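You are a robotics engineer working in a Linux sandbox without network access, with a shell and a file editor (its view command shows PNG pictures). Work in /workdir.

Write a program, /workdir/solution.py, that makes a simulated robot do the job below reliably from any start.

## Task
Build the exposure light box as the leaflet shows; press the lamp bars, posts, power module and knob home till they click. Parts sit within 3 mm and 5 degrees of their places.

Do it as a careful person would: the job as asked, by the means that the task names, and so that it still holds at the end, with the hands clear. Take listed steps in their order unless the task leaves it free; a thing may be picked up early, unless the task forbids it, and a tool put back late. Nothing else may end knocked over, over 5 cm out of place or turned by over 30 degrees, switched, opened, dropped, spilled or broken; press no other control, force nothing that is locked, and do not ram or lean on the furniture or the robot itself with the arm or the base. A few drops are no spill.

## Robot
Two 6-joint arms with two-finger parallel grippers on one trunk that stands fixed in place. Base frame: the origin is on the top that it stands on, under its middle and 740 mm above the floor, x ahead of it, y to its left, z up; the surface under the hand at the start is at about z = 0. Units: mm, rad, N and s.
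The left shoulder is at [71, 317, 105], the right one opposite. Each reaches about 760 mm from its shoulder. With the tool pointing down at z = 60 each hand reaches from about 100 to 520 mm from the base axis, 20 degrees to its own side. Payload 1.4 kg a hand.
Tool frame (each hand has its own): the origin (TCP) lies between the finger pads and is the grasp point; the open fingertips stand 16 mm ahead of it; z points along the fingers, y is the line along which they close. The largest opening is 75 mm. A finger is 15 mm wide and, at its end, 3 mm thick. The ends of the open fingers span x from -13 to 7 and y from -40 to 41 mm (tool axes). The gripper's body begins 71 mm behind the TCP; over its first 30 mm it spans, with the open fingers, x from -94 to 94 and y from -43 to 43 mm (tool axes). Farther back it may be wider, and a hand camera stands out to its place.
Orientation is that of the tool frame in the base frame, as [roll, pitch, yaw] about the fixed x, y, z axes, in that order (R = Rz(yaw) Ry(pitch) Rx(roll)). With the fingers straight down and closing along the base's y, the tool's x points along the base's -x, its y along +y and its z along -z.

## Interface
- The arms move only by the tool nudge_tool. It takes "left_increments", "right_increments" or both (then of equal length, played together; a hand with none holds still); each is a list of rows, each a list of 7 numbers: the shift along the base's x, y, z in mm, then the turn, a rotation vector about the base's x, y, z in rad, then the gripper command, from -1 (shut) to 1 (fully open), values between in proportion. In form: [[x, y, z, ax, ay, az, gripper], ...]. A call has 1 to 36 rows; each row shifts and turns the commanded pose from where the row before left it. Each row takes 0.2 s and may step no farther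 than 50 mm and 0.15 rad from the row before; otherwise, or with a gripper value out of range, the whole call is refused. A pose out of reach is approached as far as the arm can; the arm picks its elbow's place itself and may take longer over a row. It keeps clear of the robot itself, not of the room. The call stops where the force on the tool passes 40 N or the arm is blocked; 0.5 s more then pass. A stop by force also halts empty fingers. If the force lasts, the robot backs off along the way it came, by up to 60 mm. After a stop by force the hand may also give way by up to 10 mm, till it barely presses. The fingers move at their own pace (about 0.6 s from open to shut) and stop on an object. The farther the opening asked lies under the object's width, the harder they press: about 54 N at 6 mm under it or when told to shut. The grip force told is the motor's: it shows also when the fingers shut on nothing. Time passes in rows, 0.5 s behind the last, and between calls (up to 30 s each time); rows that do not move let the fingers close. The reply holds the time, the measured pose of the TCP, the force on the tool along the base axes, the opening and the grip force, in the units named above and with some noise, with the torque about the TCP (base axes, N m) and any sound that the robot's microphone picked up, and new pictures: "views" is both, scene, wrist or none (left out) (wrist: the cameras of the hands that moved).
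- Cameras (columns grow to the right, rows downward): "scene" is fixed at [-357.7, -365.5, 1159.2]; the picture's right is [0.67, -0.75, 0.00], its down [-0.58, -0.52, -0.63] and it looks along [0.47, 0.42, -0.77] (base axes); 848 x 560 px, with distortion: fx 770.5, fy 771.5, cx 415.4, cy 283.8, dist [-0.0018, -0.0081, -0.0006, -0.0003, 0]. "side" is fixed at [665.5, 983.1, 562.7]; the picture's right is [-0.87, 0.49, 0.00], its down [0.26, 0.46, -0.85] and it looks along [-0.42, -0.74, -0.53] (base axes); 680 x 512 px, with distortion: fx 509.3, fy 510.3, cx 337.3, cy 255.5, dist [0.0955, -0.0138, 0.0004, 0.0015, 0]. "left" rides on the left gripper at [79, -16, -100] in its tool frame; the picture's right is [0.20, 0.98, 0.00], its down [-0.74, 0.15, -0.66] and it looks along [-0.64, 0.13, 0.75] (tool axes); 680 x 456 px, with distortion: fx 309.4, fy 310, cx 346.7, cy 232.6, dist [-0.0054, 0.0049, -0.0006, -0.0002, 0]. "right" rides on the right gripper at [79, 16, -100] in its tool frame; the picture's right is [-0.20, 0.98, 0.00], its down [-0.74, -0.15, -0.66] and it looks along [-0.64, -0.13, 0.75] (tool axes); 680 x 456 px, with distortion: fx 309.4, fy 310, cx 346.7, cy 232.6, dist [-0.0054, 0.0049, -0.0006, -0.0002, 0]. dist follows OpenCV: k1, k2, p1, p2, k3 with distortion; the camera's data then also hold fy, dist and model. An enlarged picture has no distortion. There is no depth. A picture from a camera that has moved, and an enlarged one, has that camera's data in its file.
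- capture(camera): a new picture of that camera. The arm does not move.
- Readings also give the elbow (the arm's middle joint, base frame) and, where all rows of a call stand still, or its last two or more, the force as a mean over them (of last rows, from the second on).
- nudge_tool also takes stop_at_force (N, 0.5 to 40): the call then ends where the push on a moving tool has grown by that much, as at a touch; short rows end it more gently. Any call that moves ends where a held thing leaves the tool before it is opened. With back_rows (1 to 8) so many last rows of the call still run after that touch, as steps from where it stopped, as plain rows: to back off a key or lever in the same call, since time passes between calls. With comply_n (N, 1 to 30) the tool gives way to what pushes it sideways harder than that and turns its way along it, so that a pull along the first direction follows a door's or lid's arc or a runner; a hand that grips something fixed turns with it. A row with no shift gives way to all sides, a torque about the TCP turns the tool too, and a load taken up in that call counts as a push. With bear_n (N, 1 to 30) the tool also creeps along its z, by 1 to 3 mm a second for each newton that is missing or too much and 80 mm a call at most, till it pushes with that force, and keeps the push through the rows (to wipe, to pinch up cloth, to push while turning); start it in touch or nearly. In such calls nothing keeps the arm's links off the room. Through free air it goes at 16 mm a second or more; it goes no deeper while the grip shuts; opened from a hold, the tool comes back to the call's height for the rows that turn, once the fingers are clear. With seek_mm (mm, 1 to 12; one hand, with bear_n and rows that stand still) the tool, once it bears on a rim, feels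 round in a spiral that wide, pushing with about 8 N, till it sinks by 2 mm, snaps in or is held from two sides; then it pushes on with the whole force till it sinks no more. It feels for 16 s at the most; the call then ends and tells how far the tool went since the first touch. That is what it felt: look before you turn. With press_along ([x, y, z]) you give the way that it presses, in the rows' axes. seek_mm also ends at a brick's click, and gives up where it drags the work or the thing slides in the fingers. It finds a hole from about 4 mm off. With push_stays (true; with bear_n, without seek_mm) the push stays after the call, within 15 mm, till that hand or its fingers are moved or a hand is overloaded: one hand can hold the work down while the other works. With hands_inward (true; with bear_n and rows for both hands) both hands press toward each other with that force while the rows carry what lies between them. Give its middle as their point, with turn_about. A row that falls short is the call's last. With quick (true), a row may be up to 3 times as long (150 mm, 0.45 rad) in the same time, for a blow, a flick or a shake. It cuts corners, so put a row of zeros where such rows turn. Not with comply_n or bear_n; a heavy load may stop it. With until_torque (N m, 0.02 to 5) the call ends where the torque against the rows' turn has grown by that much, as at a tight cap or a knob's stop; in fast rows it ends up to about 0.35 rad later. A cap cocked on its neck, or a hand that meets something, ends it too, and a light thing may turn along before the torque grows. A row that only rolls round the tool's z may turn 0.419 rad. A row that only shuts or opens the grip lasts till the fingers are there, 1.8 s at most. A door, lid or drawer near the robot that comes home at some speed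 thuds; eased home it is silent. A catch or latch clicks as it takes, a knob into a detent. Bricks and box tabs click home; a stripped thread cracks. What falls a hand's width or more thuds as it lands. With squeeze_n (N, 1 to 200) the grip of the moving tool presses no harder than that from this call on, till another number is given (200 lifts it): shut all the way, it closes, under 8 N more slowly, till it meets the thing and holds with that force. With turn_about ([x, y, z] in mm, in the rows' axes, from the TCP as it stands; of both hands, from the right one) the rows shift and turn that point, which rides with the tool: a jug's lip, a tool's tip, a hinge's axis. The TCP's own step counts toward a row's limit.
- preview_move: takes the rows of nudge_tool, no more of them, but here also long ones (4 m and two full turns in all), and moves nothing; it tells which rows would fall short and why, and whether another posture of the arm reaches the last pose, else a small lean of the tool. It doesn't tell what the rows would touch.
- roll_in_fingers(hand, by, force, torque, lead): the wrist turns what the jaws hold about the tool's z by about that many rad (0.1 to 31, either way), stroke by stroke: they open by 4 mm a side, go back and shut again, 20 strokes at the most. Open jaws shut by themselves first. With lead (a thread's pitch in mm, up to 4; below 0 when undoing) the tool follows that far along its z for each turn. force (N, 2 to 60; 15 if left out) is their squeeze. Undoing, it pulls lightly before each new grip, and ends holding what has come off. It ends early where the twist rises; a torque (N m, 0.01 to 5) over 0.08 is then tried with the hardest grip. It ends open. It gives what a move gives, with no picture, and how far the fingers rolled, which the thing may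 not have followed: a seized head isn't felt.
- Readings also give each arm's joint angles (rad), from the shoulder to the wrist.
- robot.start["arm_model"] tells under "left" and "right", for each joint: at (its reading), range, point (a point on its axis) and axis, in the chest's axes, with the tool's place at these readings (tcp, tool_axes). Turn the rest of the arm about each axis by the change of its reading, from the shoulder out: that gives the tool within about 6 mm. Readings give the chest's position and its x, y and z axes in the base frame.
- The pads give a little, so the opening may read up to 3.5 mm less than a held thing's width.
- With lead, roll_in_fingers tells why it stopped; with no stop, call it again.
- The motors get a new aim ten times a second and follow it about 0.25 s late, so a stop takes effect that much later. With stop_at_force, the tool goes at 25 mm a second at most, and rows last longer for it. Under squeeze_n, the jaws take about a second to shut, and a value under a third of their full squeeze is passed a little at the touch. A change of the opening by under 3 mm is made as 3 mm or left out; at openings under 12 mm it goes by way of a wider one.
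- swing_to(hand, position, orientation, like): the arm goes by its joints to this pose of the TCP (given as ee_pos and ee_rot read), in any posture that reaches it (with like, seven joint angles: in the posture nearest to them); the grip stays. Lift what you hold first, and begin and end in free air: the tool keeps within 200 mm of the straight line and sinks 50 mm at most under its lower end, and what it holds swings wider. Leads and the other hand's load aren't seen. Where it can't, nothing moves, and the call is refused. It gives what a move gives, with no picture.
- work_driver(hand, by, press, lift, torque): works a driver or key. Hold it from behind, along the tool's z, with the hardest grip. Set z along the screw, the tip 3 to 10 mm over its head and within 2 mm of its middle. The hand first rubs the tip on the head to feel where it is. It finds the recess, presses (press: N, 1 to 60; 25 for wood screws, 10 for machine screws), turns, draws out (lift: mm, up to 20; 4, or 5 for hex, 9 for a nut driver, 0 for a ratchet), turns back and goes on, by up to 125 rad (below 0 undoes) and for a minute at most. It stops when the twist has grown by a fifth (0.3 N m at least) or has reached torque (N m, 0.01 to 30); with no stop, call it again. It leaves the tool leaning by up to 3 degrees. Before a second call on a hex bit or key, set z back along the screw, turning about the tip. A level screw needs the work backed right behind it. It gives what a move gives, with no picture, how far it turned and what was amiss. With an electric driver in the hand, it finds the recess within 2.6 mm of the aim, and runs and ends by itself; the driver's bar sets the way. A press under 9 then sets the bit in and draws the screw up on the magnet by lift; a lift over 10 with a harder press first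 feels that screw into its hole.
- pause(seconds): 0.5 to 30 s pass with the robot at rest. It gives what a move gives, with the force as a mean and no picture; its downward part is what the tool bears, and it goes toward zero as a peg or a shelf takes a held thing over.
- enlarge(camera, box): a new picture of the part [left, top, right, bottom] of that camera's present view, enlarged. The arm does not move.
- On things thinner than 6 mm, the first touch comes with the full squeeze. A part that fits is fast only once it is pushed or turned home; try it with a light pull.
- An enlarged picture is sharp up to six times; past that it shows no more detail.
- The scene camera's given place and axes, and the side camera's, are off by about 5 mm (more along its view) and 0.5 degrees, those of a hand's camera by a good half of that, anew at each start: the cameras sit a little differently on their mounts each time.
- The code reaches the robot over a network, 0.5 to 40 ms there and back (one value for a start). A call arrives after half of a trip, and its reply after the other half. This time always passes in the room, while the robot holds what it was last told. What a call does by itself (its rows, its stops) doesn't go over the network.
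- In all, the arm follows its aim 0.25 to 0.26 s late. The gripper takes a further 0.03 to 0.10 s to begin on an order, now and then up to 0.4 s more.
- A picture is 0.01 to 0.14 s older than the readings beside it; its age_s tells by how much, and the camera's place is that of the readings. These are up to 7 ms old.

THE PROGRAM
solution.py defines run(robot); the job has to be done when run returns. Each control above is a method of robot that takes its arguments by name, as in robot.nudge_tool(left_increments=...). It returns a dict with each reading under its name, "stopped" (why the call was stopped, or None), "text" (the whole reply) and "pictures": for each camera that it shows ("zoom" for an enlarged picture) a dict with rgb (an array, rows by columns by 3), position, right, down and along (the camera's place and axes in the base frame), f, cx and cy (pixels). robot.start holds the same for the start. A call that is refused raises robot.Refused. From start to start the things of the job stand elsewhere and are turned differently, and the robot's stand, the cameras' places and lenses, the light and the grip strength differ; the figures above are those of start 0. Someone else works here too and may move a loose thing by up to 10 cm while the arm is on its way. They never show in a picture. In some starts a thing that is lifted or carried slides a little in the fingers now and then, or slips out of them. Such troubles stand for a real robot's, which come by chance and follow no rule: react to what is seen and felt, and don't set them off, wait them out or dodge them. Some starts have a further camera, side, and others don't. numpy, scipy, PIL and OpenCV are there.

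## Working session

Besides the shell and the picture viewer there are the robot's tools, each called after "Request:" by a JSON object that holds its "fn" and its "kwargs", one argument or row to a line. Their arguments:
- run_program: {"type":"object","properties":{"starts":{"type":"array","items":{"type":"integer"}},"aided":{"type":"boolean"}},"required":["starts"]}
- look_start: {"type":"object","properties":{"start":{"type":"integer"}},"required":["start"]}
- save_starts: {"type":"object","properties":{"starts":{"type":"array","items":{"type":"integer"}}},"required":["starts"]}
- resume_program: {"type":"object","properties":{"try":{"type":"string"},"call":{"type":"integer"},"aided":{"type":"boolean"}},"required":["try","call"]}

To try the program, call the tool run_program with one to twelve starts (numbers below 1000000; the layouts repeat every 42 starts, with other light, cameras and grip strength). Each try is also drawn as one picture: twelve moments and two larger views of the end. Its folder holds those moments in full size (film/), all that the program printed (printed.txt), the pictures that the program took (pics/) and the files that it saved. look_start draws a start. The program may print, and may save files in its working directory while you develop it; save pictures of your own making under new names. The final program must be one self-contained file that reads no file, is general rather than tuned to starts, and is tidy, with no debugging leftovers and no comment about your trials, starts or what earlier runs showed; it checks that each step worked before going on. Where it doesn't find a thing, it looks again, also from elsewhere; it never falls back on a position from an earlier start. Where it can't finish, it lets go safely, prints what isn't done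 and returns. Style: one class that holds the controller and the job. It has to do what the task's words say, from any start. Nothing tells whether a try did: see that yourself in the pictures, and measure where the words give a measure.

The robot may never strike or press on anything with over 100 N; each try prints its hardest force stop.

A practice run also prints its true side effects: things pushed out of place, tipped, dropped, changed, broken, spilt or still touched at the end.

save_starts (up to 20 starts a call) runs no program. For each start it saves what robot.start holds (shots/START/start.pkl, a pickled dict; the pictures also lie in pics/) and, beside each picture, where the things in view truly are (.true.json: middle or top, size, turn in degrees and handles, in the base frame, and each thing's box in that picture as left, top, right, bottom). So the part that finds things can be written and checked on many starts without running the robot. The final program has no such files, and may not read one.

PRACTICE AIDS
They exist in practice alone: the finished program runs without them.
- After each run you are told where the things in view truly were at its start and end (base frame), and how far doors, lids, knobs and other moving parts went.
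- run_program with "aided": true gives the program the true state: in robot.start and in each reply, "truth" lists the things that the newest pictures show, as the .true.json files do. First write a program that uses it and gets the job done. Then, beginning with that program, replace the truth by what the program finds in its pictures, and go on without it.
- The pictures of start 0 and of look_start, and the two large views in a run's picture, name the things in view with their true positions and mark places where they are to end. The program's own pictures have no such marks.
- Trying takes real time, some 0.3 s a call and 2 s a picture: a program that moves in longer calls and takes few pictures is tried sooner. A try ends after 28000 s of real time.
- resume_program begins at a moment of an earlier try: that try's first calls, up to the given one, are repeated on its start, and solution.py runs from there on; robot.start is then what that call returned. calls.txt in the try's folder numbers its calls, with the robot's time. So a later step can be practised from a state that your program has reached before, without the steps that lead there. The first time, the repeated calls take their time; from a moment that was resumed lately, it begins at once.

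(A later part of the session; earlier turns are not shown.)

```bash
cd /workdir && cat src/m_class.py src/n_look.py
```

```text
# ---------------------------------------------------------------- the controller and the job


class LightBoxBuilder:
    """Drives the two arms and builds the box. Poses are in kit axes, and joints are true ones unless called read."""

    def __init__(self, robot):
        self.robot = robot
        self.random = np.random.default_rng(1)
        self.plate, self.kinds = plate_shape(), kit_kinds()
        self.stand = np.eye(4)
        self.fixtures = [(np.eye(4), np.array([solid(0, 0, -40, 80, 3000, 3000), solid(800, 0, 0, 270, 600, 3000)]))]
        self.parts = [Record(kind=sort, pose=None, last=None, seat=None, seen_by=None, studied=False)
                      for sort in self.kinds for _ in sort.seats]
        self.heard, self.headroom, self.in_work = '', 0, None
        self.arms = {hand: Record(name=hand, error=np.zeros(24), stand=np.eye(4), sightings=[], bias=np.zeros(6),
                                  way=np.zeros(6), lead=np.zeros(6), astray=False, grip=1.0, part=None,
                                  mishaps=0, setbacks=[])
                     for hand in SIDE}
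        self.absorb(robot.start)
        self.cameras = {name: shot_of(picture) for name, picture in robot.start['pictures'].items()}
        for name, camera in self.cameras.items():
            camera.mount = inv(self.arms[name].read_pose) @ camera.pose if name in SIDE else camera.pose
        for arm in self.arms.values():
            arm.aim = arm.goal = arm.read

    # ------------------------------------------------------------ readings

    def absorb(self, reply):
        """Takes in a reply. The tool's pose is read more finely than the joints, so it refines them."""
        for hand, arm in self.arms.items():
            arm.read_pose = pose(reply[hand + '_ee_pos'], Rotation.from_euler('xyz', reply[hand + '_ee_rot']).as_matrix())
            q = joints_of(hand, reply[hand + '_joint angles'])
            J = jacobian(q) * np.repeat((15000, 2000), 3)[:, None]
            miss = motion(tool_pose(hand, q), arm.read_pose) * np.repeat((15, 2000), 3)
            arm.read = q + np.linalg.solve(J.T @ J + np.eye(6) * 700 ** 2, J.T @ miss)
            arm.force, arm.opening = np.array(reply[hand + '_ft_force']), reply[hand + '_opening']
            if arm.part:
                arm.part.pose = self.tool(arm) @ arm.hold
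        self.heard += str(reply.get('heard', ''))

    def joints(self, arm):
        return true_joints(arm.read, arm.error)

    def tool(self, arm, q=None):
        return arm.stand @ tool_pose(arm.name, self.joints(arm) if q is None else q)

    def solve(self, arm, T):
        """Joints for tool poses, and their room to the limits, both as they truly stand and as they are read."""
        q, room = solve_arm(arm.name, inv(arm.stand) @ T)
        read_room = solve_arm(arm.name, inv(arm.stand @ pose(EX * made_up(arm.error))) @ T, arm.error[:6])[1]
        return q, np.minimum(room, read_room)

    def other(self, arm):
        return next(a for a in self.arms.values() if a is not arm)

    # ------------------------------------------------------------ moving

    def send(self, arm, aims, **how):
        """Plays joint commands as rows of tool increments. After a stop, the command is known only roughly."""
        rows, first = [], arm.aim
        for aim in np.clip(aims, JOINT_LOW, JOINT_HIGH):
            d = motion(tool_pose(arm.name, arm.aim), tool_pose(arm.name, aim))
            n = int(max(np.linalg.norm(d[:3]) / 49, np.linalg.norm(d[3:]) / 0.148)) + 1
            rows += [np.r_[d / n, arm.grip].tolist()] * n
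            arm.aim = aim
        for i in range(0, len(rows), 36):
            reply = self.robot.nudge_tool(**{arm.name + '_increments': rows[i:i + 36]}, **how)
            self.absorb(reply)
            stopped = reply['stopped'] or next((v for k, v in reply.items() if 'out of reach' in k), None)
            if stopped:
                arm.aim, arm.astray = (first + arm.aim) / 2, True
                if reply['stopped'] or not arm.lead.any():
                    arm.aim, arm.goal, (arm.bias, arm.way, arm.lead) = arm.read, arm.read, np.zeros((3, 6))
                raise RuntimeError(f'the {arm.name} arm was stopped: {stopped}')

    def follow(self, arm, path, rest=1, force=None, trust=1.0):
        """Goes along joints given row by row, leading each joint by its friction.

        With a force, the soft joints are led further, so that the fingertips come to push down with it.
        Without one the tool is in free air, and a share (trust) of what it falls short by is made up for from then on.
        """
        path, aims = np.asarray(path), []
        leads = np.linspace(arm.lead, (force or 0) * press_lead(path[-1]), len(path) + 1)[1:]
        for goal, lead in zip(read_joints(path, arm.error), leads):
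            arm.way, arm.goal, arm.lead = np.clip(arm.way + (goal - arm.goal) / 0.003, -1, 1), goal, lead
            aims.append(goal + arm.bias + arm.way * FRICTION_LAG + lead)
        self.send(arm, aims + aims[-1:] * rest)
        if force is None:
            self.trim(arm, trust)

    def trim(self, arm, trust):
        """Learns from how far an arm in free air fell short. One that has met something gives way instead."""
        miss = arm.goal - arm.read
        if np.linalg.norm(arm.force) > 18 and np.abs(miss).max() > 0.05:
            arm.goal = arm.read
            self.send(arm, np.linspace(arm.aim, arm.aim - miss, 4))
            raise RuntimeError(f'the {arm.name} hand has met something')
        if arm.astray:
            arm.aim, arm.goal, arm.astray = arm.aim - miss, arm.read, False
        else:
            arm.bias = arm.bias + trust * np.clip(miss, -0.06, 0.06)

    def straight(self, arm, T, pace=20, **how):
        """Moves the tool in a straight line."""
        begin = true_joints(arm.goal, arm.error)
        start = self.tool(arm, begin)
        d = gap(start, self.eased(arm, T))
        n = int(np.linalg.norm(d[:3]) / 8 + np.linalg.norm(d[3:]) / 0.05) + 1
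        q, room = self.solve(arm, np.array([nudged(start, d * k / n) for k in range(1, n + 1)]))
        if room.min() < -0.06:
            raise RuntimeError(f'a pose is out of reach of the {arm.name} arm')
        self.follow(arm, paced(arm.name, [begin, *q], pace), **how)

    def settle(self, arm, T, trusts=(1, 0.5), out=EZ):
        """Brings the tool to a pose in free air.

        The joints stick, have play and stop with some scatter, so they always take the same run-up,
        and their misses are averaged over several of them.
        """
        T = self.eased(arm, T)
        goal, above = self.solve(arm, np.array([T, shifted(T, out * 8)]))[0]
        back = above - goal + RUN_UP * np.sign(above - goal - 0.001)
        for trust in trusts:
            self.follow(arm, goal + np.outer((1, 1, 0.5, 0), back), trust=trust)

    def bear(self, arm, force, rows=3):
        """Makes the fingertips push straight down where they are."""
        self.follow(arm, [self.joints(arm)] * rows, force=force)

    def fingers(self, arm, opening, rows=3, **how):
        arm.grip = float(np.clip(2 * opening / FULL_OPEN - 1, -1, 1))
        self.send(arm, [arm.aim] * rows, **how)

    # ------------------------------------------------------------ keeping clear

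    def bodies(self, *without):
        """All that stands about, as (pose, boxes)."""
        lying = [(p.pose, p.kind.hull) for p in self.parts if p.pose is not None and not any(p is w for w in without)]
        return [*self.fixtures, (self.stand, MAST), *lying]

    def balls(self, arm, q=None, opening=None):
        middles, radii, T = robot_balls(arm.name, self.joints(arm) if q is None else q,
                                        arm.opening if opening is None else opening)
        return carry(arm.stand, middles), radii, arm.stand @ T

    def clearance(self, arm, q, opening, bodies, load=None, alone=False):
        """For each row of joints, the least distance of the arm and its load (points in tool axes) from anything."""
        P, r, T = self.balls(arm, q, opening)
        foot = slice(len(HAND), len(HAND) + 6)
        room = ball_distance(P[:, HAND_CORE], r[HAND_CORE], P[:, foot], r[foot]) - 5
        Q, s, _ = self.balls(self.other(arm), parked(self.other(arm).name) if alone else None)
        near = np.r_[HAND_CORE, len(HAND):len(s)]
        moving = np.r_[:len(HAND), len(HAND) + 2:len(r)]
        P, r = P[:, moving], r[moving]
        if load is not None:
            P = np.concatenate([P, load @ np.swapaxes(T[:, :3, :3], 1, 2) + T[:, None, :3, 3]], 1)
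            r = np.r_[r, np.ones(len(load))]
        return np.min([room, ball_distance(P, r, Q[near], s[near]) - 5, body_distance(P, r, bodies),
                       (P[..., 2] - r).min(1) - self.headroom], 0)

    def room_for(self, arm, q, alone=False):
        """The clearance of an arm with its fingers and its load as they are now."""
        load = None if arm.part is None else carry(arm.hold, arm.part.kind.skin)
        return self.clearance(arm, q, arm.opening, self.bodies(arm.part), load, alone)

    def route(self, arm, goal):
        """A clear path by the joints to the goal, as its corners."""
        start = self.joints(arm)
        check = lambda q: np.minimum(self.room_for(arm, q), wrist_radius(q) - 60)
        ends = check(np.array([start, goal])) - 2
        paths = [[start, goal]]
        for scale in np.geomspace(0.1, 0.9, 240):
            detour = self.random.normal(size=(2, 6)) * (0.4, 0.5, 0.5, 0.5, 0.4, 0.4) - (0, 1, 0.2, 0, 0, 0)
            via = start + np.outer(np.sort(self.random.beta(0.5, 0.5, 2)), goal - start) + scale * detour
            paths.append([start, *np.clip(via, JOINT_LOW + 0.15, JOINT_HIGH - 0.1), goal])
        paths.sort(key=lambda corners: np.linalg.norm(np.diff(corners, axis=0), axis=1).sum())
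        for margin, corners in itertools.product((25, 12, 4), paths if ends[1] > -2 else ()):
            q = np.vstack([np.linspace(a, b, int(np.abs(b - a).max() / 0.04) + 2) for a, b in zip(corners, corners[1:])])
            gone = np.abs(q[:, None] - np.array([start, goal])).max(2)
            need = np.minimum((np.minimum(ends, margin) + 4 * margin * gone).min(1), margin)
            if (check(q[2::5]) > need[2::5]).all() and (check(q) > need).all():
                return corners
        raise RuntimeError(f'no clear way for the {arm.name} arm')

    def travel(self, arm, goal, rest=1):
        """Takes the arm to the given joints round all things, after moving the other arm off if need be."""
        for last in (False, True):
            try:
                return self.follow(arm, paced(arm.name, self.route(arm, goal), 44 if arm.part is None else 34), rest)
            except RuntimeError as trouble:
                trace('travel:', trouble)
                if last or not any(word in str(trouble) for word in ('no clear way', 'would meet')):
                    raise
                self.park(self.other(arm))

    def post(self, arm, q):
        """Takes a hand's camera to a vantage, or as far toward it as it can go."""
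        try:
            self.travel(arm, q, rest=2)
        except RuntimeError as trouble:
            print(f'Looking from elsewhere: {trouble}')
            self.send(arm, [arm.aim] * 2)

    def park(self, arm, *swing):
        goal = parked(arm.name, *swing)
        if np.abs(goal - self.joints(arm)).max() > 0.1:
            self.follow(arm, paced(arm.name, self.route(arm, goal), 44))

    # ------------------------------------------------------------ looking

    def eye(self, name, q=None):
        """The pose of a camera."""
        if name not in SIDE:
            return self.stand @ self.cameras[name].mount
        return self.tool(self.arms[name], q) @ nudged(self.cameras[name].mount, self.arms[name].error[12:18])

    def mask(self, shot, name, depth=np.inf):
        """Notes in a shot what the robot hides, as far as it is nearer than depth."""
        shot.hidden[:], shot.bodies = 0, []
        for arm in self.arms.values():
            P, r, T = self.balls(arm)
            boxes = finger_boxes(arm.opening)
            shot.bodies.append((T, boxes))
            for finger in np.split(boxes, 2):
                corners = carry(inv(shot.pose) @ T, skin(finger, 999, 1.5))
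                if corners[:, 2].min() > 5:
                    cv2.fillConvexPoly(shot.hidden, cv2.convexHull(project(shot, corners).astype(np.int32)), 1)
            P = carry(inv(shot.pose), P)
            solid_part = np.r_[HAND[:, 4] == 0, np.ones(len(r) - len(HAND), bool)]
            for i in np.flatnonzero(solid_part & (P[:, 2] > 1.5 * r + 10) & (P[:, 2] < depth + r)
                                    & (np.abs(P[:, :2]).max(1) < 2 * P[:, 2])):
                size = int(shot.focal[0] * (r[i] + (3 if i < len(HAND) else 12)) / P[i, 2])
                cv2.circle(shot.hidden, project(shot, P[i]).astype(int).tolist(), size, 2, -1)

    def picture(self, name, around=None):
        """A new shot, enlarged to the given points if they take up little of the view."""
        camera, eye, depth, box = self.cameras[name], self.eye(name), np.inf, None
        if around is not None:
            P = carry(inv(eye), around)
            uv, depth = np.clip(project(camera, P), 0, camera.size), P[:, 2].mean()
            half = camera.size / 2 * max((np.ptp(uv, axis=0) / camera.size).max(), 1 / 5)
            middle = np.clip((uv.min(0) + uv.max(0)) / 2, half, camera.size - half)
            if half[0] < 0.4 * camera.size[0]:
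                box = np.r_[middle - half, middle + half].round().astype(int).tolist()
        reply = self.robot.enlarge(camera=name, box=box) if box else self.robot.capture(camera=name)
        self.heard += str(reply.get('heard', ''))
        shot = shot_of(reply['pictures']['zoom' if box else name])
        shot.name, shot.pose, shot.white = name, eye, camera.white
        shot.doubt = HAND_DOUBT if name in SIDE else FIXED_DOUBT
        self.mask(shot, name, depth)
        return shot

    def pictures(self, names, points, margin):
        """Shots of the points and their surroundings, from the named cameras and the fixed ones that see them."""
        around = np.vstack([points + margin * step for step in (EX, -EX, EY, -EY)])
        shots = []
        for name, camera in self.cameras.items():
            camera.pose = self.eye(name)
            P = carry(inv(camera.pose), points)
            self.mask(camera, name, P[:, 2].mean())
            if (name in names or name not in SIDE) and in_view(camera, P).mean() > 0.1:
                shots.append(self.register(self.picture(name, around), points.mean(0)))
        return shots

    def register(self, shot, spot):
        """Corrects a shot's pose by what it shows of the box so far, and notes the doubt that is left about a spot."""
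        hiding = lambda own: [(p.pose, p.kind.hull + (0, 0, 0, 1, 1, 1)) for p in self.parts
                              if p.pose is not None and p is not own]
        known = [(p.kind.form, p.pose, hiding(p) + [(np.eye(4), np.array([PLATE]))]) for p in self.parts
                 if p.seat is not None and p.kind.clicks] + [(self.plate, np.eye(4), hiding(None))]
        views = [(shot, form, functools.partial(turned, T, pivot=spot), bodies) for form, T, bodies in known
                 if len(showing(shot, form, T, bodies)) > 5]
        fits = []
        for spread in np.outer((1, 2, 3.5), np.diag(shot.doubt)):
            x, covariance = fit_edges(views, spread, (1.5, 0.7, 0), hunt(views, spread))
            amount, share, _ = np.reshape([support(s, form, place(x), b) for s, form, place, b in views], (-1, 3)).T
            fits.append((amount @ (share - 0.55), x, covariance))
            if amount @ (share - 0.75) >= 0:
                break
        evidence, x, covariance = max(fits, key=lambda fit: fit[0])
        shot.note = shot.name, x[:3].round(1).tolist(), round(evidence)  # DEV
        shot.evidence, shot.spot = evidence, spot
        if evidence > 8:
            shot.pose = inv(turned(np.eye(4), x, spot)) @ shot.pose
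            shot.doubt = np.linalg.cholesky(covariance + np.diag(np.repeat((0.15, 0.001), 3) ** 2))
        return shot

    def fit_plate(self, shot, T):
        """Fits the plate from a guess. Gives the fit's support, the pose as seen, and that pose's covariance."""
        for reaches in ((14, 9, 5, 3), (2, 0, 0)):
            view = (shot, self.plate, functools.partial(nudged, T), [])
            x, covariance = fit_edges([view], (25, 25, 25, 0.06, 0.06, 0.08), reaches)
            T = nudged(T, x)
        whole = min(1, len(showing(shot, self.plate, T)) / len(self.plate.points) / 0.6)
        return Record(share=support(shot, self.plate, T)[1] * whole, pose=T, covariance=covariance)

    def locate_plate(self, shot, middle=(0, -25), half=(280, 280), span=0.4):
        """The best fit of the plate anywhere in a part of the table."""
        plan = plan_view([shot], middle, half, 5, relief=False)
        best = self.fit_plate(shot, np.eye(4))
        for height in (0, 20, -20, None):
            if best.share < 0.92:
                guesses = ([best.pose @ pose(EY * y) for y in (-36, 36, -72, 72)] if height is None else
                           [T for _, T in sweep(plan, self.plate, pose(EZ * height), 3, span)])
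                best = max([best] + [self.fit_plate(shot, T) for T in guesses], key=lambda fit: fit.share)
        return best

    def balance(self, shot, T):
        """Takes the plate's top as the camera's white."""
        P = carry(inv(shot.pose) @ T, skin([solid(x, -25, PLATE_TOP, PLATE_TOP, 10, 220) for x in (-88, 88)], 10))
        P = P[in_view(shot, P, cover=1)]
        if len(P):
            shot.white[:] = np.percentile(sample(shot.image, project(shot, P)[None])[0], 65, axis=0)

    def find_plate(self):
        """Finds the base plate roughly, from any camera, and sets the kit's axes by it."""
        def fits():
            for swings in SWINGS:
                for arm, swing in zip(self.arms.values(), swings):
                    arm.grip = -0.7
                    self.park(arm, swing)
                for name in sorted(self.cameras, key=lambda n: n in SIDE):
                    yield self.locate_plate(self.picture(name), (450, 0), (480, 800), 2 * np.pi)

        found = next((fit for fit in fits() if fit.share > 0.72), None)
        if found is None:
            raise RuntimeError('the base plate was not found')
        self.stand = inv(flat(*found.pose[:2, 3], 0, heading(found.pose)))
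        for arm in self.arms.values():
            arm.stand = self.stand
        self.fixtures = [(np.eye(4), np.array([box])) for box in (TABLE, MAT, BACK_WALL, PLATE)] + [LEAFLET]

    def vantage(self, arm, points, worth, room, near=None, of=None, alone=True):
        """The clear posture from which the hand's camera sees the points best, and how good it is.

        worth gives that from the postures, from which points each sees, and from the lines of sight to them.
        If they are points of a part, what stands in front of them counts too.
        """
        camera, now = self.cameras[arm.name], self.joints(arm)
        camera.pose = self.eye(arm.name)
        self.mask(camera, arm.name, 150)
        toward = carry(inv(arm.stand), points) - ARM_FOOT[arm.name]
        q = self.random.uniform((-0.7, -0.8, -0.9, 0.2, -0.9, -1.8), (0.7, 1.2, 1.0, 1.42, 0.9, 1.8), (6000, 6))
        q[:, 0] = np.clip(q[:, 0] + self.random.choice(np.arctan2(toward[:, 1], toward[:, 0]), len(q)), -2.2, 2.2)
        if near is not None:
            scatter = self.random.normal(size=q.shape) * self.random.uniform(0.03, 0.4, (len(q), 1)) * (0.4, 1, 1, 1, 1, 1)
            q = np.clip(near + scatter, JOINT_LOW + 0.1, JOINT_HIGH - 0.1)
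        q[0] = now
        C = self.eye(arm.name, q).astype(np.float32)
        score = np.zeros(len(q))
        for some in np.split(np.arange(len(q)), 12):
            sight = points.astype(np.float32) - C[some, None, :3, 3]
            score[some] = worth(q[some], in_view(camera, sight @ C[some, :3, :3], 15, 1), sight)
        score *= (self.tool(arm, q)[:, 2, 3] > room + 25) & (wrist_radius(q) > 90)
        score *= np.exp(-0.08 * np.abs(q - now).max(1))
        best = np.argsort(-score)[:250]
        best = best[self.clearance(arm, q[best], arm.opening, self.bodies(), alone=alone) > room][:80]
        if not len(best):
            return now, 0.0
        if of is not None:
            P, r, _ = self.balls(self.other(arm))
            hiding = self.bodies(of)[3:] + [(np.eye(4), np.c_[P, np.outer(r, [0.9] * 3)])] * (not alone)
            score[best] *= [1.01 - blocked(eye, points, hiding).mean() for eye in C[best, :3, 3]]
        return q[best[score[best].argmax()]], score[best].max()

    def sight_plate(self, arm):
        """Looks at the plate from a posture unlike the earlier ones, and refits the arms' errors. Gives the shot."""
        before = [s.read for s in arm.sightings]
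        spots = skin([solid(0, -25, PLATE_TOP, PLATE_TOP, 270, 270)], 70)[::2]

        def worth(q, seen, sight):
            far = np.linalg.norm(sight.mean(1), axis=1)
            novel = np.min([np.linalg.norm((q - b) * (1, 1, 1, 1.5, 1.5, 0.7), axis=1) for b in before] or [1], 0)
            return seen.mean(1) ** 3 * -sight[:, 0, 2] / far / np.maximum(far, 300) * np.minimum(novel, 2.0) ** 1.5

        self.post(arm, self.vantage(arm, spots, worth, 45)[0])
        shot = self.picture(arm.name, spots * (1.25, 1.25, 1) if len(before) > 1 else None)
        fit = self.locate_plate(shot)
        share, T, covariance = fit.share, fit.pose, fit.covariance
        trace('sight', arm.name, share, gap(np.eye(4), T) * [1, 1, 1, 57, 57, 57], arm.read)
        if share < 0.78:
            return None
        self.balance(shot, T)
        shot.pose = inv(T) @ shot.pose
        self.refit(arm, shot.pose, covariance * 0.3, np.zeros(3))
        return shot

    def refit(self, arm, eye, covariance, spot):
        """Notes where the hand's camera is, with its covariance about a spot, and fits the arm's errors anew."""
        lever = np.stack([gap(eye, turned(eye, d, spot)) / 1e-4 for d in np.eye(6) * 1e-4], 1)
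        doubt = lever @ covariance @ lever.T + np.diag(np.repeat((0.4, 0.002), 3) ** 2)
        arm.sightings.append(Record(read=arm.read, eye=eye, weight=inv(np.linalg.cholesky(doubt))))
        own, foot = arm.sightings, pose(ARM_FOOT[arm.name])
        stand = lambda error: nudged(self.stand @ foot, error[18:]) @ inv(foot)

        def misses(u):
            error = u * ARM_SPREAD
            tools = stand(error) @ tool_pose(arm.name, true_joints(np.array([s.read for s in own]), error))
            off = gap(np.array([s.eye for s in own]), tools @ nudged(self.cameras[arm.name].mount, error[12:18]))
            return np.concatenate([u] + [s.weight @ d for s, d in zip(own, off)])

        fit = least_squares(misses, arm.error / ARM_SPREAD, loss='soft_l1', f_scale=2.5, max_nfev=25)
        arm.error = fit.x * ARM_SPREAD
        arm.stand = stand(arm.error)

    def calibrate(self):
        """Learns where the hands and all cameras truly are against the plate. Gives the shots taken."""
        shots = []
        for arm in sorted(self.arms.values(), key=lambda a: np.linalg.norm(carry(self.stand, ARM_FOOT[a.name]))):
            good = (shot for shot in (self.sight_plate(arm) for _ in range(14)) if shot)
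            own = list(itertools.islice(good, 8))
            if len(own) < 4:
                raise RuntimeError(f'the {arm.name} camera does not make out the plate')
            shots += own
            trace(arm.name, np.degrees(arm.error[:6]), np.degrees(arm.error[6:12]), arm.error[12:15], np.degrees(arm.error[15:18]), arm.error[18:21], np.degrees(arm.error[21:]))
            self.park(arm)
        waiting = [name for name in self.cameras if name not in SIDE]
        for swings in SWINGS[:3]:
            for arm, swing in zip(self.arms.values(), swings if waiting else ()):
                self.park(arm, swing)
            for name in list(waiting):
                shot = self.picture(name, skin([PLATE], 999, 50))
                fit = self.locate_plate(shot, span=0.05)
                trace(name, fit.share, gap(np.eye(4), fit.pose) * [1, 1, 1, 57, 57, 57])
                if fit.share > 0.78:
                    self.balance(shot, fit.pose)
                    self.cameras[name].mount = inv(fit.pose @ self.stand) @ shot.pose
                    waiting.remove(name)
        for name in waiting:
            del self.cameras[name]
        return shots

    def scan(self, shots, points, most):
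        """Adds shots from the hands until the points on the table have all been seen well."""
        def quality(seen, sight):
            far = np.linalg.norm(sight, axis=-1)
            return seen * (sight[..., 2] / far) ** 2 * np.minimum(400 / far, 1.2)

        def lacking():
            got = sum(quality(in_view(s, carry(inv(s.pose), points), cover=1), points - s.pose[:3, 3]) for s in shots)
            return np.exp(-2.0 * got) * np.ones(len(points))

        for _ in range(most):
            need = lacking()
            worth = lambda q, seen, sight: (1 - np.exp(-2.0 * quality(seen, sight))) @ need / len(points)
            (q, gain), arm = max(((self.vantage(arm, points, worth, 45), arm) for arm in self.arms.values()
                                  if arm.part is None), key=lambda option: option[0][1])
            trace('scan', arm.name, gain, need.mean(), need.max())
            if gain < 0.02:
                break
            self.park(self.other(arm))
            self.post(arm, q)
            shots.append(self.picture(arm.name))
        return shots

    def view(self, part, points, appeal):
        """A shot of points round a part, by the hand that sees them well along the most appealing line of sight."""
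        def worth(q, seen, sight):
            far = np.linalg.norm(sight.mean(1), axis=1)
            return seen.mean(1) ** 3 * appeal(unit(sight.mean(1))) / np.maximum(far, 220)

        (q, _), arm = max(((self.vantage(arm, points, worth, 40, of=part), arm) for arm in self.arms.values()),
                          key=lambda option: option[0][1])
        self.park(self.other(arm))
        self.post(arm, q)
        return self.register(self.picture(arm.name, points), points.mean(0))

    def surround(self, part, points):
        """Shots of points round a part from the fixed cameras, and from the hands from three sides."""
        for arm in sorted(self.arms.values(), key=lambda arm: -self.tool(arm)[2, 3]):
            arm.grip = -0.7
            self.post(arm, parked(arm.name))
        shots, lines = self.pictures([], points, 0), [-EZ]
        apart = lambda line: np.linalg.norm(line[:, None] - lines, axis=2).min(1) + 0.1
        for _ in range(3):
            shots.append(self.view(part, points, lambda line: apart(line) * np.clip(-line[:, 2], 0, 0.7) ** 2))
            lines.append(unit(points.mean(0) - shots[-1].pose[:3, 3]))
        return shots

    def overview(self):
        """Enlarged shots of the whole table from the fixed cameras."""
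        tiles = [skin([solid(x, -170, 0, 0, 460, 600)], 999) for x in (-400, 0, 400)]
        return [self.picture(name, tile) for name in self.cameras if name not in SIDE for tile in tiles]

    def table_points(self):
        """Points over the part of the table that the arms can reach."""
        P = skin([solid(0, -170, 0, 0, 1400, 600)], 60)[::2]
        far = np.min([np.linalg.norm(P - carry(self.stand, foot), axis=1) for foot in ARM_FOOT.values()], 0)
        return (P + np.outer(ground(P), EZ))[(far < 740) & (far > 90)]
```

```bash
cd /workdir && cat src/o_find.py src/p_plan.py
```

```text
    # ------------------------------------------------------------ finding the parts

    def vacant(self, form, T, overlap=0.0):
        """Whether a shape at pose T is on the table, with no more than a share of it in anything that is known."""
        P = carry(T, skin(form.boxes, 12, -2))
        inside = body_distance(P[:, None], 0, self.bodies()) < np.where(P[:, 2] > ground(P) + 1, -0.5, -6)
        return box_distance(T[:3, 3] * (1, 1, 0), np.array(TABLE)) < 1 and inside.mean() <= overlap

    def search(self, sort, plan, shots):
        """Gives poses to the parts of a sort that have none, as far as the shots show them."""
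        missing = [part for part in self.parts if part.kind is sort and part.pose is None]
        guesses = [laid(sort, T) for rest in sort.rests * bool(missing)
                   for score, T in sweep(plan, sort.form, rest, len(sort.seats) + 2, np.pi) if score > 0.45]
        fits = [examine(sort.form, T, shots, self.bodies(), ROUGHLY) for T in guesses if self.vacant(sort.form, T)]
        for fit in sorted(fits, key=credit, reverse=True):
            if missing and convincing(fit) and self.vacant(sort.form, fit.pose):
                missing.pop().pose = fit.pose
                trace('found', sort.name, fit.share, fit.colour, fit.amount, fit.pose[:3, 3], fit.pose[2, :3])

    def search_rack(self, rack, plan, shots):
        """Finds a filled rack, and so its parts. Tells whether it did."""
        form, boxes, members = rack
        guesses = (shifted(T, EZ * ground(T[:3, 3])) for _, T in sweep(plan, form, np.eye(4), 60))
        for T in itertools.islice((T for T in guesses if self.vacant(form, T)), 10):
            fit = examine(form, T, shots, self.bodies(), (6, 6, 1.5, 0.005, 0.005, 0.04))
            trace('rack', fit.share, fit.colour, fit.pose[:3, 3])
            if convincing(fit) and fit.colour > 0.62:
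                self.fixtures.append((fit.pose, boxes))
                for sort, at in members:
                    next(p for p in self.parts if p.kind is sort and p.pose is None).pose = fit.pose @ pose(at)
                return True
        return False

    def survey(self):
        """Learns the robot's errors and finds the parts. Till then the hands keep above them all."""
        self.headroom = 70
        shots, racks = self.calibrate(), kit_racks(self.kinds)
        for _ in range(3):
            shots = self.scan(shots + self.overview(), self.table_points(), 10)
            plan = plan_view(shots, (0, -130), (720, 380), 4)
            racked = [sort.name for rack in racks for sort, _ in rack[2]]
            for sort in self.kinds[::-1]:
                if sort.name not in racked:
                    self.search(sort, plan, shots)
            racks, shots = [rack for rack in racks if not self.search_rack(rack, plan, shots)], []
            if all(part.pose is not None for part in self.parts):
                break
        self.headroom = 0

    def make_out(self, sort, shots, middle, half):
        """Fits of a part that may lie any way in an area of the table, the best first."""
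        bodies, colour, plan = self.bodies(), sort.form.paints[0][0], plan_view(shots, middle, half, 4)
        alike = [(p.pose, np.array([box])) for p in self.parts if p.pose is not None
                 for name, box in p.kind.form.paints if name == colour] + [(self.stand, MAST)]
        level = sorted((found for rest in sort.rests for found in sweep(plan, sort.form, rest, 6, np.pi)),
                       key=lambda found: -found[0])
        level = [T for T in (laid(sort, T) for _, T in level) if self.vacant(sort.form, T)][:3]
        anyhow = rummage(sort, shots, bodies, alike, middle, half, self.random)
        guesses = [*level, *distinct(sort, anyhow, 3, 4), *distinct(sort, anyhow, 4, 35)[1:]]
        fits = [refine(sort, T, shots, bodies) for T in guesses]
        trace('make out', sort.name, len(shots), [(round(f.share, 2), round(f.evidence), carry(f.pose, sort.middle).round().tolist()) for f in fits])
        return sorted((fit for fit in fits if self.vacant(sort.form, fit.pose, 0.2)), key=credit, reverse=True)

    def way_up(self, part, T):
        """Of the poses in which a fallen part fills the space that it does at T, the one that close looks bear out.

        A wall is told by the bevel at its foot, other parts by looking at each side that may be their top.
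        """
        sort, options, bodies = part.kind, alikes(part.kind, T), self.bodies()
        facing = lambda boxes, side: self.view(part, carry(T, skin(boxes, 70, 12)), lambda line: np.exp(-8 * line @ side))
        if sort.stands:
            shots = [facing(sort.hull, unit(option[:3, 2] + EZ)) for option in options if abs(option[2, 2]) < 0.8]
            trace('way up', [round(refine(sort, option, shots, bodies).evidence) for option in options], [unit(s.pose[:3, 3] - T[:3, 3]) @ T[:3, :3] for s in shots])
            return max((refine(sort, option, shots, bodies) for option in options), key=credit).pose
        shot = facing([np.r_[sort.middle, 25, 0, 27]], T[:3, 1] * np.sign(T[2, 1]))
        seen = examine(sort.form, T, [shot], bodies, CLOSELY).seen.get(shot.name, inv(shot.pose) @ T)
        trace('way up', [bevel_shade(shot, seen @ inv(T) @ option) for option in options], unit(shot.pose[:3, 3] - carry(T, sort.middle)) @ T[:3, :3], fineness(shot, T[:3, 3]))
        return max(options, key=lambda option: np.log(bevel_shade(shot, seen @ inv(T) @ option) + 0.3) + 3 * option[2, 2])

    def study(self, part, T):
        """Looks from all sides at what seems to be a part at pose T, and gives the part its pose if it is."""
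        sort, middle = part.kind, carry(T, part.kind.middle)
        shots = self.surround(part, carry(T, skin(sort.hull[:4], 70, 22)))
        for best in self.make_out(sort, shots, middle[:2], [40 + 0.5 * np.ptp(sort.skin)] * 2)[:1]:
            fits = [refine(sort, guess, shots, self.bodies()) for guess in alikes(sort, best.pose)]
            fit = max([best, *fits], key=credit)
            if convincing(fit) and fit.pose[2, 2] < 0.8 and len(sort.rests) > 1:
                fit = refine(sort, self.way_up(part, fit.pose), shots, self.bodies())
            trace('study', [round(f.evidence) for f in fits], fit.share, fit.colour, fit.views, fit.pose[2, :3], 'true', off(self, sort, fit.pose))
            if convincing(fit):
                part.pose, part.studied = fit.pose, True

    def find(self, part):
        """Looks for a part, first round where it last was, and then all over the table."""
        sort, areas = part.kind, [((0, -130), (720, 380))] * 2
        part.last, part.pose, part.seen_by = part.last if part.pose is None else part.pose, None, None
        if part.last is not None:
            areas[:0] = [(carry(part.last, sort.middle)[:2], [r + 0.5 * np.ptp(sort.skin)] * 2) for r in (105, 220)]
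        self.headroom = 65
        for middle, half in areas:
            points = self.table_points()
            points = points[(np.abs(points[:, :2] - middle) < half).all(1)]
            shots = self.surround(part, points) if half[0] < 700 else self.scan(self.overview(), points, 9)
            leads = [fit.pose for fit in self.make_out(sort, shots, middle, half)]
            for T in distinct(sort, np.reshape(leads, (-1, 4, 4)), 2, 35):
                self.study(part, T)
                if part.pose is not None:
                    self.headroom = 0
                    return
        raise RuntimeError(f'a {sort.name} was not found')

    # ------------------------------------------------------------ planning

    def relays(self, sort, part, count):
        """Random free and level places where a part can be set down to be taken anew."""
        spots = skin([solid(0, -170, 0, 0, 1200, 420)], 20)[::2]
        far = np.min([np.linalg.norm(spots - carry(self.stand, foot), axis=1) for foot in ARM_FOOT.values()], 0)
        central, found = np.linalg.norm(spots - self.stand[:3, 3], axis=1), []
        for x, y, _ in self.random.permutation(spots[(far > 170) & (far < 560) & (central > 150)]):
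            if len(found) >= count:
                break
            rest = sort.rests[self.random.integers(len(sort.rests)) * (self.random.random() < 0.4)]
            T = flat(x, y, 0, self.random.uniform(0, 2 * np.pi)) @ rest
            P = carry(T, skin(sort.hull, 22, 6))
            under = ground(P)
            if np.ptp(under) == 0 and under[0] < PLATE_TOP:
                P[:, 2] = under[0] + 12
                if body_distance(P[None], 0, self.bodies(part)[2:])[0] > 14:
                    found.append(shifted(T, EZ * under[0]))
        return found

    def stops(self, sort, parts, seat, relays, twists):
        """The poses at which a hand may take or put a part on its way, with what each costs.

        Each belongs to a place, of which 0 is the seat. With a twist, the fingers meet the part askew and right it.
        """
        found = []

        def add(place, T, rise, take=np.inf, put=np.inf, part=None, twist=np.zeros(3)):
            found.extend(Record(place=place, pose=T @ turn, seat=seat @ turn, rise=rise, take=take, put=put,
                                part=part, twist=twist) for turn in sort.turns)

        for tilt in sort.tilts:
            add(0, tilted(sort, shifted(seat, EZ * sort.entry), EX, tilt), 6, put=25 * tilt + 0.5 * (tilt > 0))
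        for (k, part), (roll, yaw) in itertools.product(enumerate(parts, 1), twists):
            if abs(yaw) <= sort.skew:
                add(k, part.pose, 22, take=25 * abs(roll) + 14 * abs(yaw), part=part, twist=np.array([roll, 0, yaw]))
        for k, T in enumerate(relays, 1 + len(parts)):
            add(k, T, 15, take=0, put=4 + 2 * (T[2, 2] < 0.7))
        return found

    def reach_costs(self, arm, stops, grasps, widths):
        """For each stop and grasp, the cost of the arm's posture, and how far the hand stays above the ground.

        Postures like those in which something went wrong cost more.
        """
        tools = np.array([tools_at(s.pose, grasps, s.twist) for s in stops])
        rise, floor = np.array([(s.rise, min(ground(s.pose[:3, 3]), s.pose[2, 3])) for s in stops]).T
        room, twist = self.solve(arm, tools)[1], np.array([s.twist for s in stops])
        i, j = np.nonzero(room > 0.025)
        raised, up, height = tools[i, j], tools[i, j, 2], np.zeros(room.shape)
        raised[:, 2, 3] += rise[i]
        room[i, j] = np.minimum(room[i, j], self.solve(arm, raised)[1])
        balls = up[:, :3] @ HAND[:, :3].T + np.outer(up[:, 1] * opening_for(widths[j], twist[i]) / 2, HAND[:, 4])
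        height[i, j] = (balls - HAND[:, 3]).min(1, initial=60) + up[:, 3] - floor[i]
        failed = sum(np.exp(-(((tools - T) / (0.45, 0.45, 0.45, 25)) ** 2).sum((2, 3))) for T in arm.setbacks)
        cost = 0.15 / (np.abs(room) + 0.1) + 0.6 * (1 + tools[..., 2, 2]) + 1.5 * failed ** 2
        return np.where(room > 0.025, cost, np.inf), height

    def plan(self, sort, seat, holder=None):
        """The next move of the cheapest way to bring a part of a sort to its seat; a part once taken goes first.

        Gives the arm, its grasp, the stop to take the part at (None if the holder has it already), and either the stop
        to put it at or a meeting with the other hand. Gives None if there is no way.
        """
        parts = [p for p in self.parts if p.kind is sort and p.pose is not None and p.seat is None and not holder]
        begun, fresh = ([p for p in parts if (p is self.in_work) == taken] for taken in (True, False))
        in_the_way = any(ground(carry(p.pose, sort.skin)).max() == PLATE_TOP for p in begun)
        groups = [[]] if holder else filter(None, (begun, fresh * (not in_the_way)))
        moves = (planner(sort, seat, group, holder) for group in groups
                 for planner in (self.plan_by_table, self.plan_by_air))
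        return next(filter(None, moves), None)

    def plan_by_table(self, sort, seat, parts, holder):
        """Plans a way straight to the seat, or by way of relays on the table."""
        arms, grasps, widths, costs = list(self.arms.values()), sort.grasps, sort.widths, sort.costs
        mover = holder.part if holder else parts[0] if len(parts) == 1 else None
        if holder:
            grasps, widths, costs = np.r_[grasps, [inv(holder.hold)]], np.r_[widths, holder.width], np.r_[costs, np.inf]
        for count, twists, enough in ((0, TWISTS[:1], 8), (60, TWISTS, 25), (200, TWISTS, 99)):
            stops = self.stops(sort, parts, seat, self.relays(sort, mover, count * sort.stands), twists)
            place, take, put = np.array([(s.place, s.take, s.put) for s in stops]).T
            reach, clear = np.concatenate([[self.reach_costs(arm, stops[i:i + 50], grasps, widths) for arm in arms]
                                           for i in range(0, len(stops), 50)], 2).swapaxes(0, 1)
            a, s, g = np.nonzero((reach < np.inf) & (clear > 0.3))
            reach, clear, place = reach[a, s, g], clear[a, s, g], place[s].astype(int)
            checked = np.zeros(len(reach), bool)
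            while True:
                cost = reach + np.where(clear > 0.3, 1.5 / (np.abs(clear) + 0.5), np.inf)
                to_go = np.r_[0, np.full(len(stops), np.inf)]
                for _ in range(4):
                    putting, holding = cost + put[s] + to_go[place], np.full((2, len(grasps)), np.inf)
                    np.minimum.at(holding, (a, g), putting)
                    taking = cost + take[s] + costs[g] + holding[a, g]
                    np.minimum.at(to_go, place, taking)
                first = (a == arms.index(holder)) & (g == len(grasps) - 1) if holder else place <= len(parts)
                totals = np.where(first, putting if holder else taking, np.inf)
                if totals.min(initial=np.inf) > enough:
                    break
                way = [totals.argmin()]
                while place[way[-1]]:
                    last = way[-1]
                    if len(way) % 2 == bool(holder):
                        way.append(np.where(place == place[last], taking, np.inf).argmin())
                    else:
                        way.append(np.where((a == a[last]) & (g == g[last]), putting, np.inf).argmin())
                k = next((k for k in way if not checked[k]), None)
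                if k is None:
                    trace('plan', sort.name, totals.min(), [(arms[a[k]].name, stops[s[k]].pose[:3, 3].round().tolist(), round(np.degrees(np.arccos(-(stops[s[k]].pose @ grasps[g[k]])[2, 2].clip(-1, 1)))), round(clear[k], 1), round(stops[s[k]].put, 1) if stops[s[k]].part is None else stops[s[k]].twist.tolist()) for k in way])
                    return Record(arm=arms[a[way[0]]], take=None if holder else stops[s[way[0]]],
                                  put=stops[s[way[not holder]]], grasp=grasps[g[way[0]]], width=widths[g[way[0]]])
                row = np.flatnonzero((a == a[k]) & (s == s[k]))
                clear[row], checked[row] = self.hand_room(arms[a[k]], stops[s[k]], mover,
                                                          grasps[g[row]], widths[g[row]]), True
        return None

    def plan_by_air(self, sort, seat, parts, holder):
        """Plans a way on which one hand passes the part to the other, and perhaps gets it back."""
        grasps = (sort.turns[:, None] @ sort.grasps).reshape(-1, 4, 4)
        widths, costs = np.tile([sort.widths, sort.costs], len(sort.turns))
        stops, mover = self.stops(sort, parts, seat, [], TWISTS)[::len(sort.turns)], holder.part if holder else None
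        taking, putting, options = {}, {}, []
        for arm in self.arms.values():
            reach, clear = self.reach_costs(arm, stops, grasps, widths)
            for stop, row, some in zip(stops, clear, (reach < np.inf) & (clear > 0.3)):
                row[some] = self.hand_room(arm, stop, mover, grasps[some], widths[some])
            cost = reach + np.where(clear > 0.3, 1.5 / (np.abs(clear) + 0.5), np.inf) + costs
            taking[arm.name] = cost + [[stop.take] for stop in stops]
            putting[arm.name] = (cost + [[stop.put] for stop in stops]).min(0)

        def pick(cost):
            return [g for g in np.argsort(cost + 3 * self.random.random(len(cost)))[:24] if cost[g] < np.inf]

        for arm in [holder] if holder else self.arms.values():
            first, last = taking[arm.name], putting[arm.name]
            starts = [(first[:, g].min(), stops[first[:, g].argmin()], grasps[g], widths[g]) for g in pick(first.min(0))]
            starts += [(0, None, inv(arm.hold), arm.width)] if holder else []
            onward = np.min([putting[self.other(arm).name]]
                            + [costs + passing_costs(grasps[g], widths[g], grasps, widths) + last[g]
                               for g in pick(last) * bool(starts)], 0)
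            for cost, stop, grasp, width in starts:
                total = cost + passing_costs(grasp, width, grasps, widths) + onward
                options += [(total[g], Record(arm=arm, take=stop, put=None, grasp=grasp, width=width), g)
                            for g in pick(total)[:24 if holder else 4]]
        for total, move, g in sorted(options, key=lambda option: option[0]):
            move.meeting = self.meeting(move, sort, mover, grasps[g], widths[g])
            if move.meeting:
                trace('plan air', sort.name, total, move.arm.name, [(carry(G, PAD).round().tolist(), G[:3, 2].round(1).tolist()) for G in (move.grasp, grasps[g])], move.take and move.take.twist, move.meeting.joints)
                return move
        return None

    def meeting(self, move, sort, mover, grasp, width):
        """The posture in which the hand of a move best offers its part to a grasp of the other hand, if any."""
        giver, taker, bodies = move.arm, self.other(move.arm), self.bodies(mover)
        q = self.random.uniform((0, -0.6, -0.9, -1.2, -1.3, -1.8), (1.5, 1.1, 1.2, 1.35, 1.3, 1.8), (40000, 6))
        q[:, 0] *= -SIDE[giver.name]
        q = q[box_distance(tool_pose(giver.name, q)[:, :3, 3], np.array(MEETING_ROOM)) < 0]
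        offers = self.tool(giver, q)
        tools = offers @ inv(move.grasp) @ grasp
        (p, room), before = self.solve(taker, tools), self.solve(taker, tools @ pose(-EZ * 80))
        after = self.solve(giver, offers @ pose(-EZ * 80))
        room = np.min([room, before[1], after[1], *[(wrist_radius(r) - 90) / 200 for r in (before[0], after[0])]], 0)
        cost = 0.3 / room.clip(0.01) + 0.6 * (offers + tools)[:, 2, 2] + offers[:, 2, 3] / 100
        few = np.argsort(cost)[:300]
        P, r, _ = self.balls(giver, q[few], move.width + PLAY)
        Q, links = self.balls(taker, p[few], width + PLAY)[0], slice(len(HAND), None)
        clear = np.min([self.clearance(giver, q[few], move.width, bodies, carry(inv(move.grasp), sort.skin), True),
                        self.clearance(giver, after[0][few], move.width, bodies, alone=True),
                        self.clearance(taker, before[0][few], width, bodies, alone=True),
                        self.clearance(taker, p[few], width, bodies, alone=True),
                        ball_distance(P[:, links], r[links], Q, r), ball_distance(Q[:, links], r[links], P, r)], 0)
        few = few[(clear > 25) & (room[few] > 0.08)]
        return Record(joints=q[few[0]], grasp=grasp, width=width) if len(few) else None

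    def hand_room(self, arm, stop, mover, grasps, widths):
        """How far an arm stays from everything when it comes down to a stop and works its fingers, for each grasp."""
        bodies, least = self.bodies(stop.part, mover), np.full(len(grasps), 60.0)
        sunk, above = pose(stop.seat[:3, 3], stop.pose[:3, :3]), shifted(stop.pose, EZ * 45)
        for T, width in itertools.product([stop.pose, above] + [sunk] * (stop.place == 0), np.unique(widths)):
            some = widths == width
            q, room = self.solve(arm, tools_at(T, grasps[some], stop.twist))
            clear = self.clearance(arm, q, opening_for(width, stop.twist), bodies, alone=True)
            if stop.part and T is stop.pose:
                clear = np.minimum(clear, body_distance(hand_at(self.tool(arm, q), width), HAND[:, 3], bodies[2:]))
            least[some] = np.minimum(least[some], np.where(room > 0.025, clear, 60 if T is above else -99))
        return least
```

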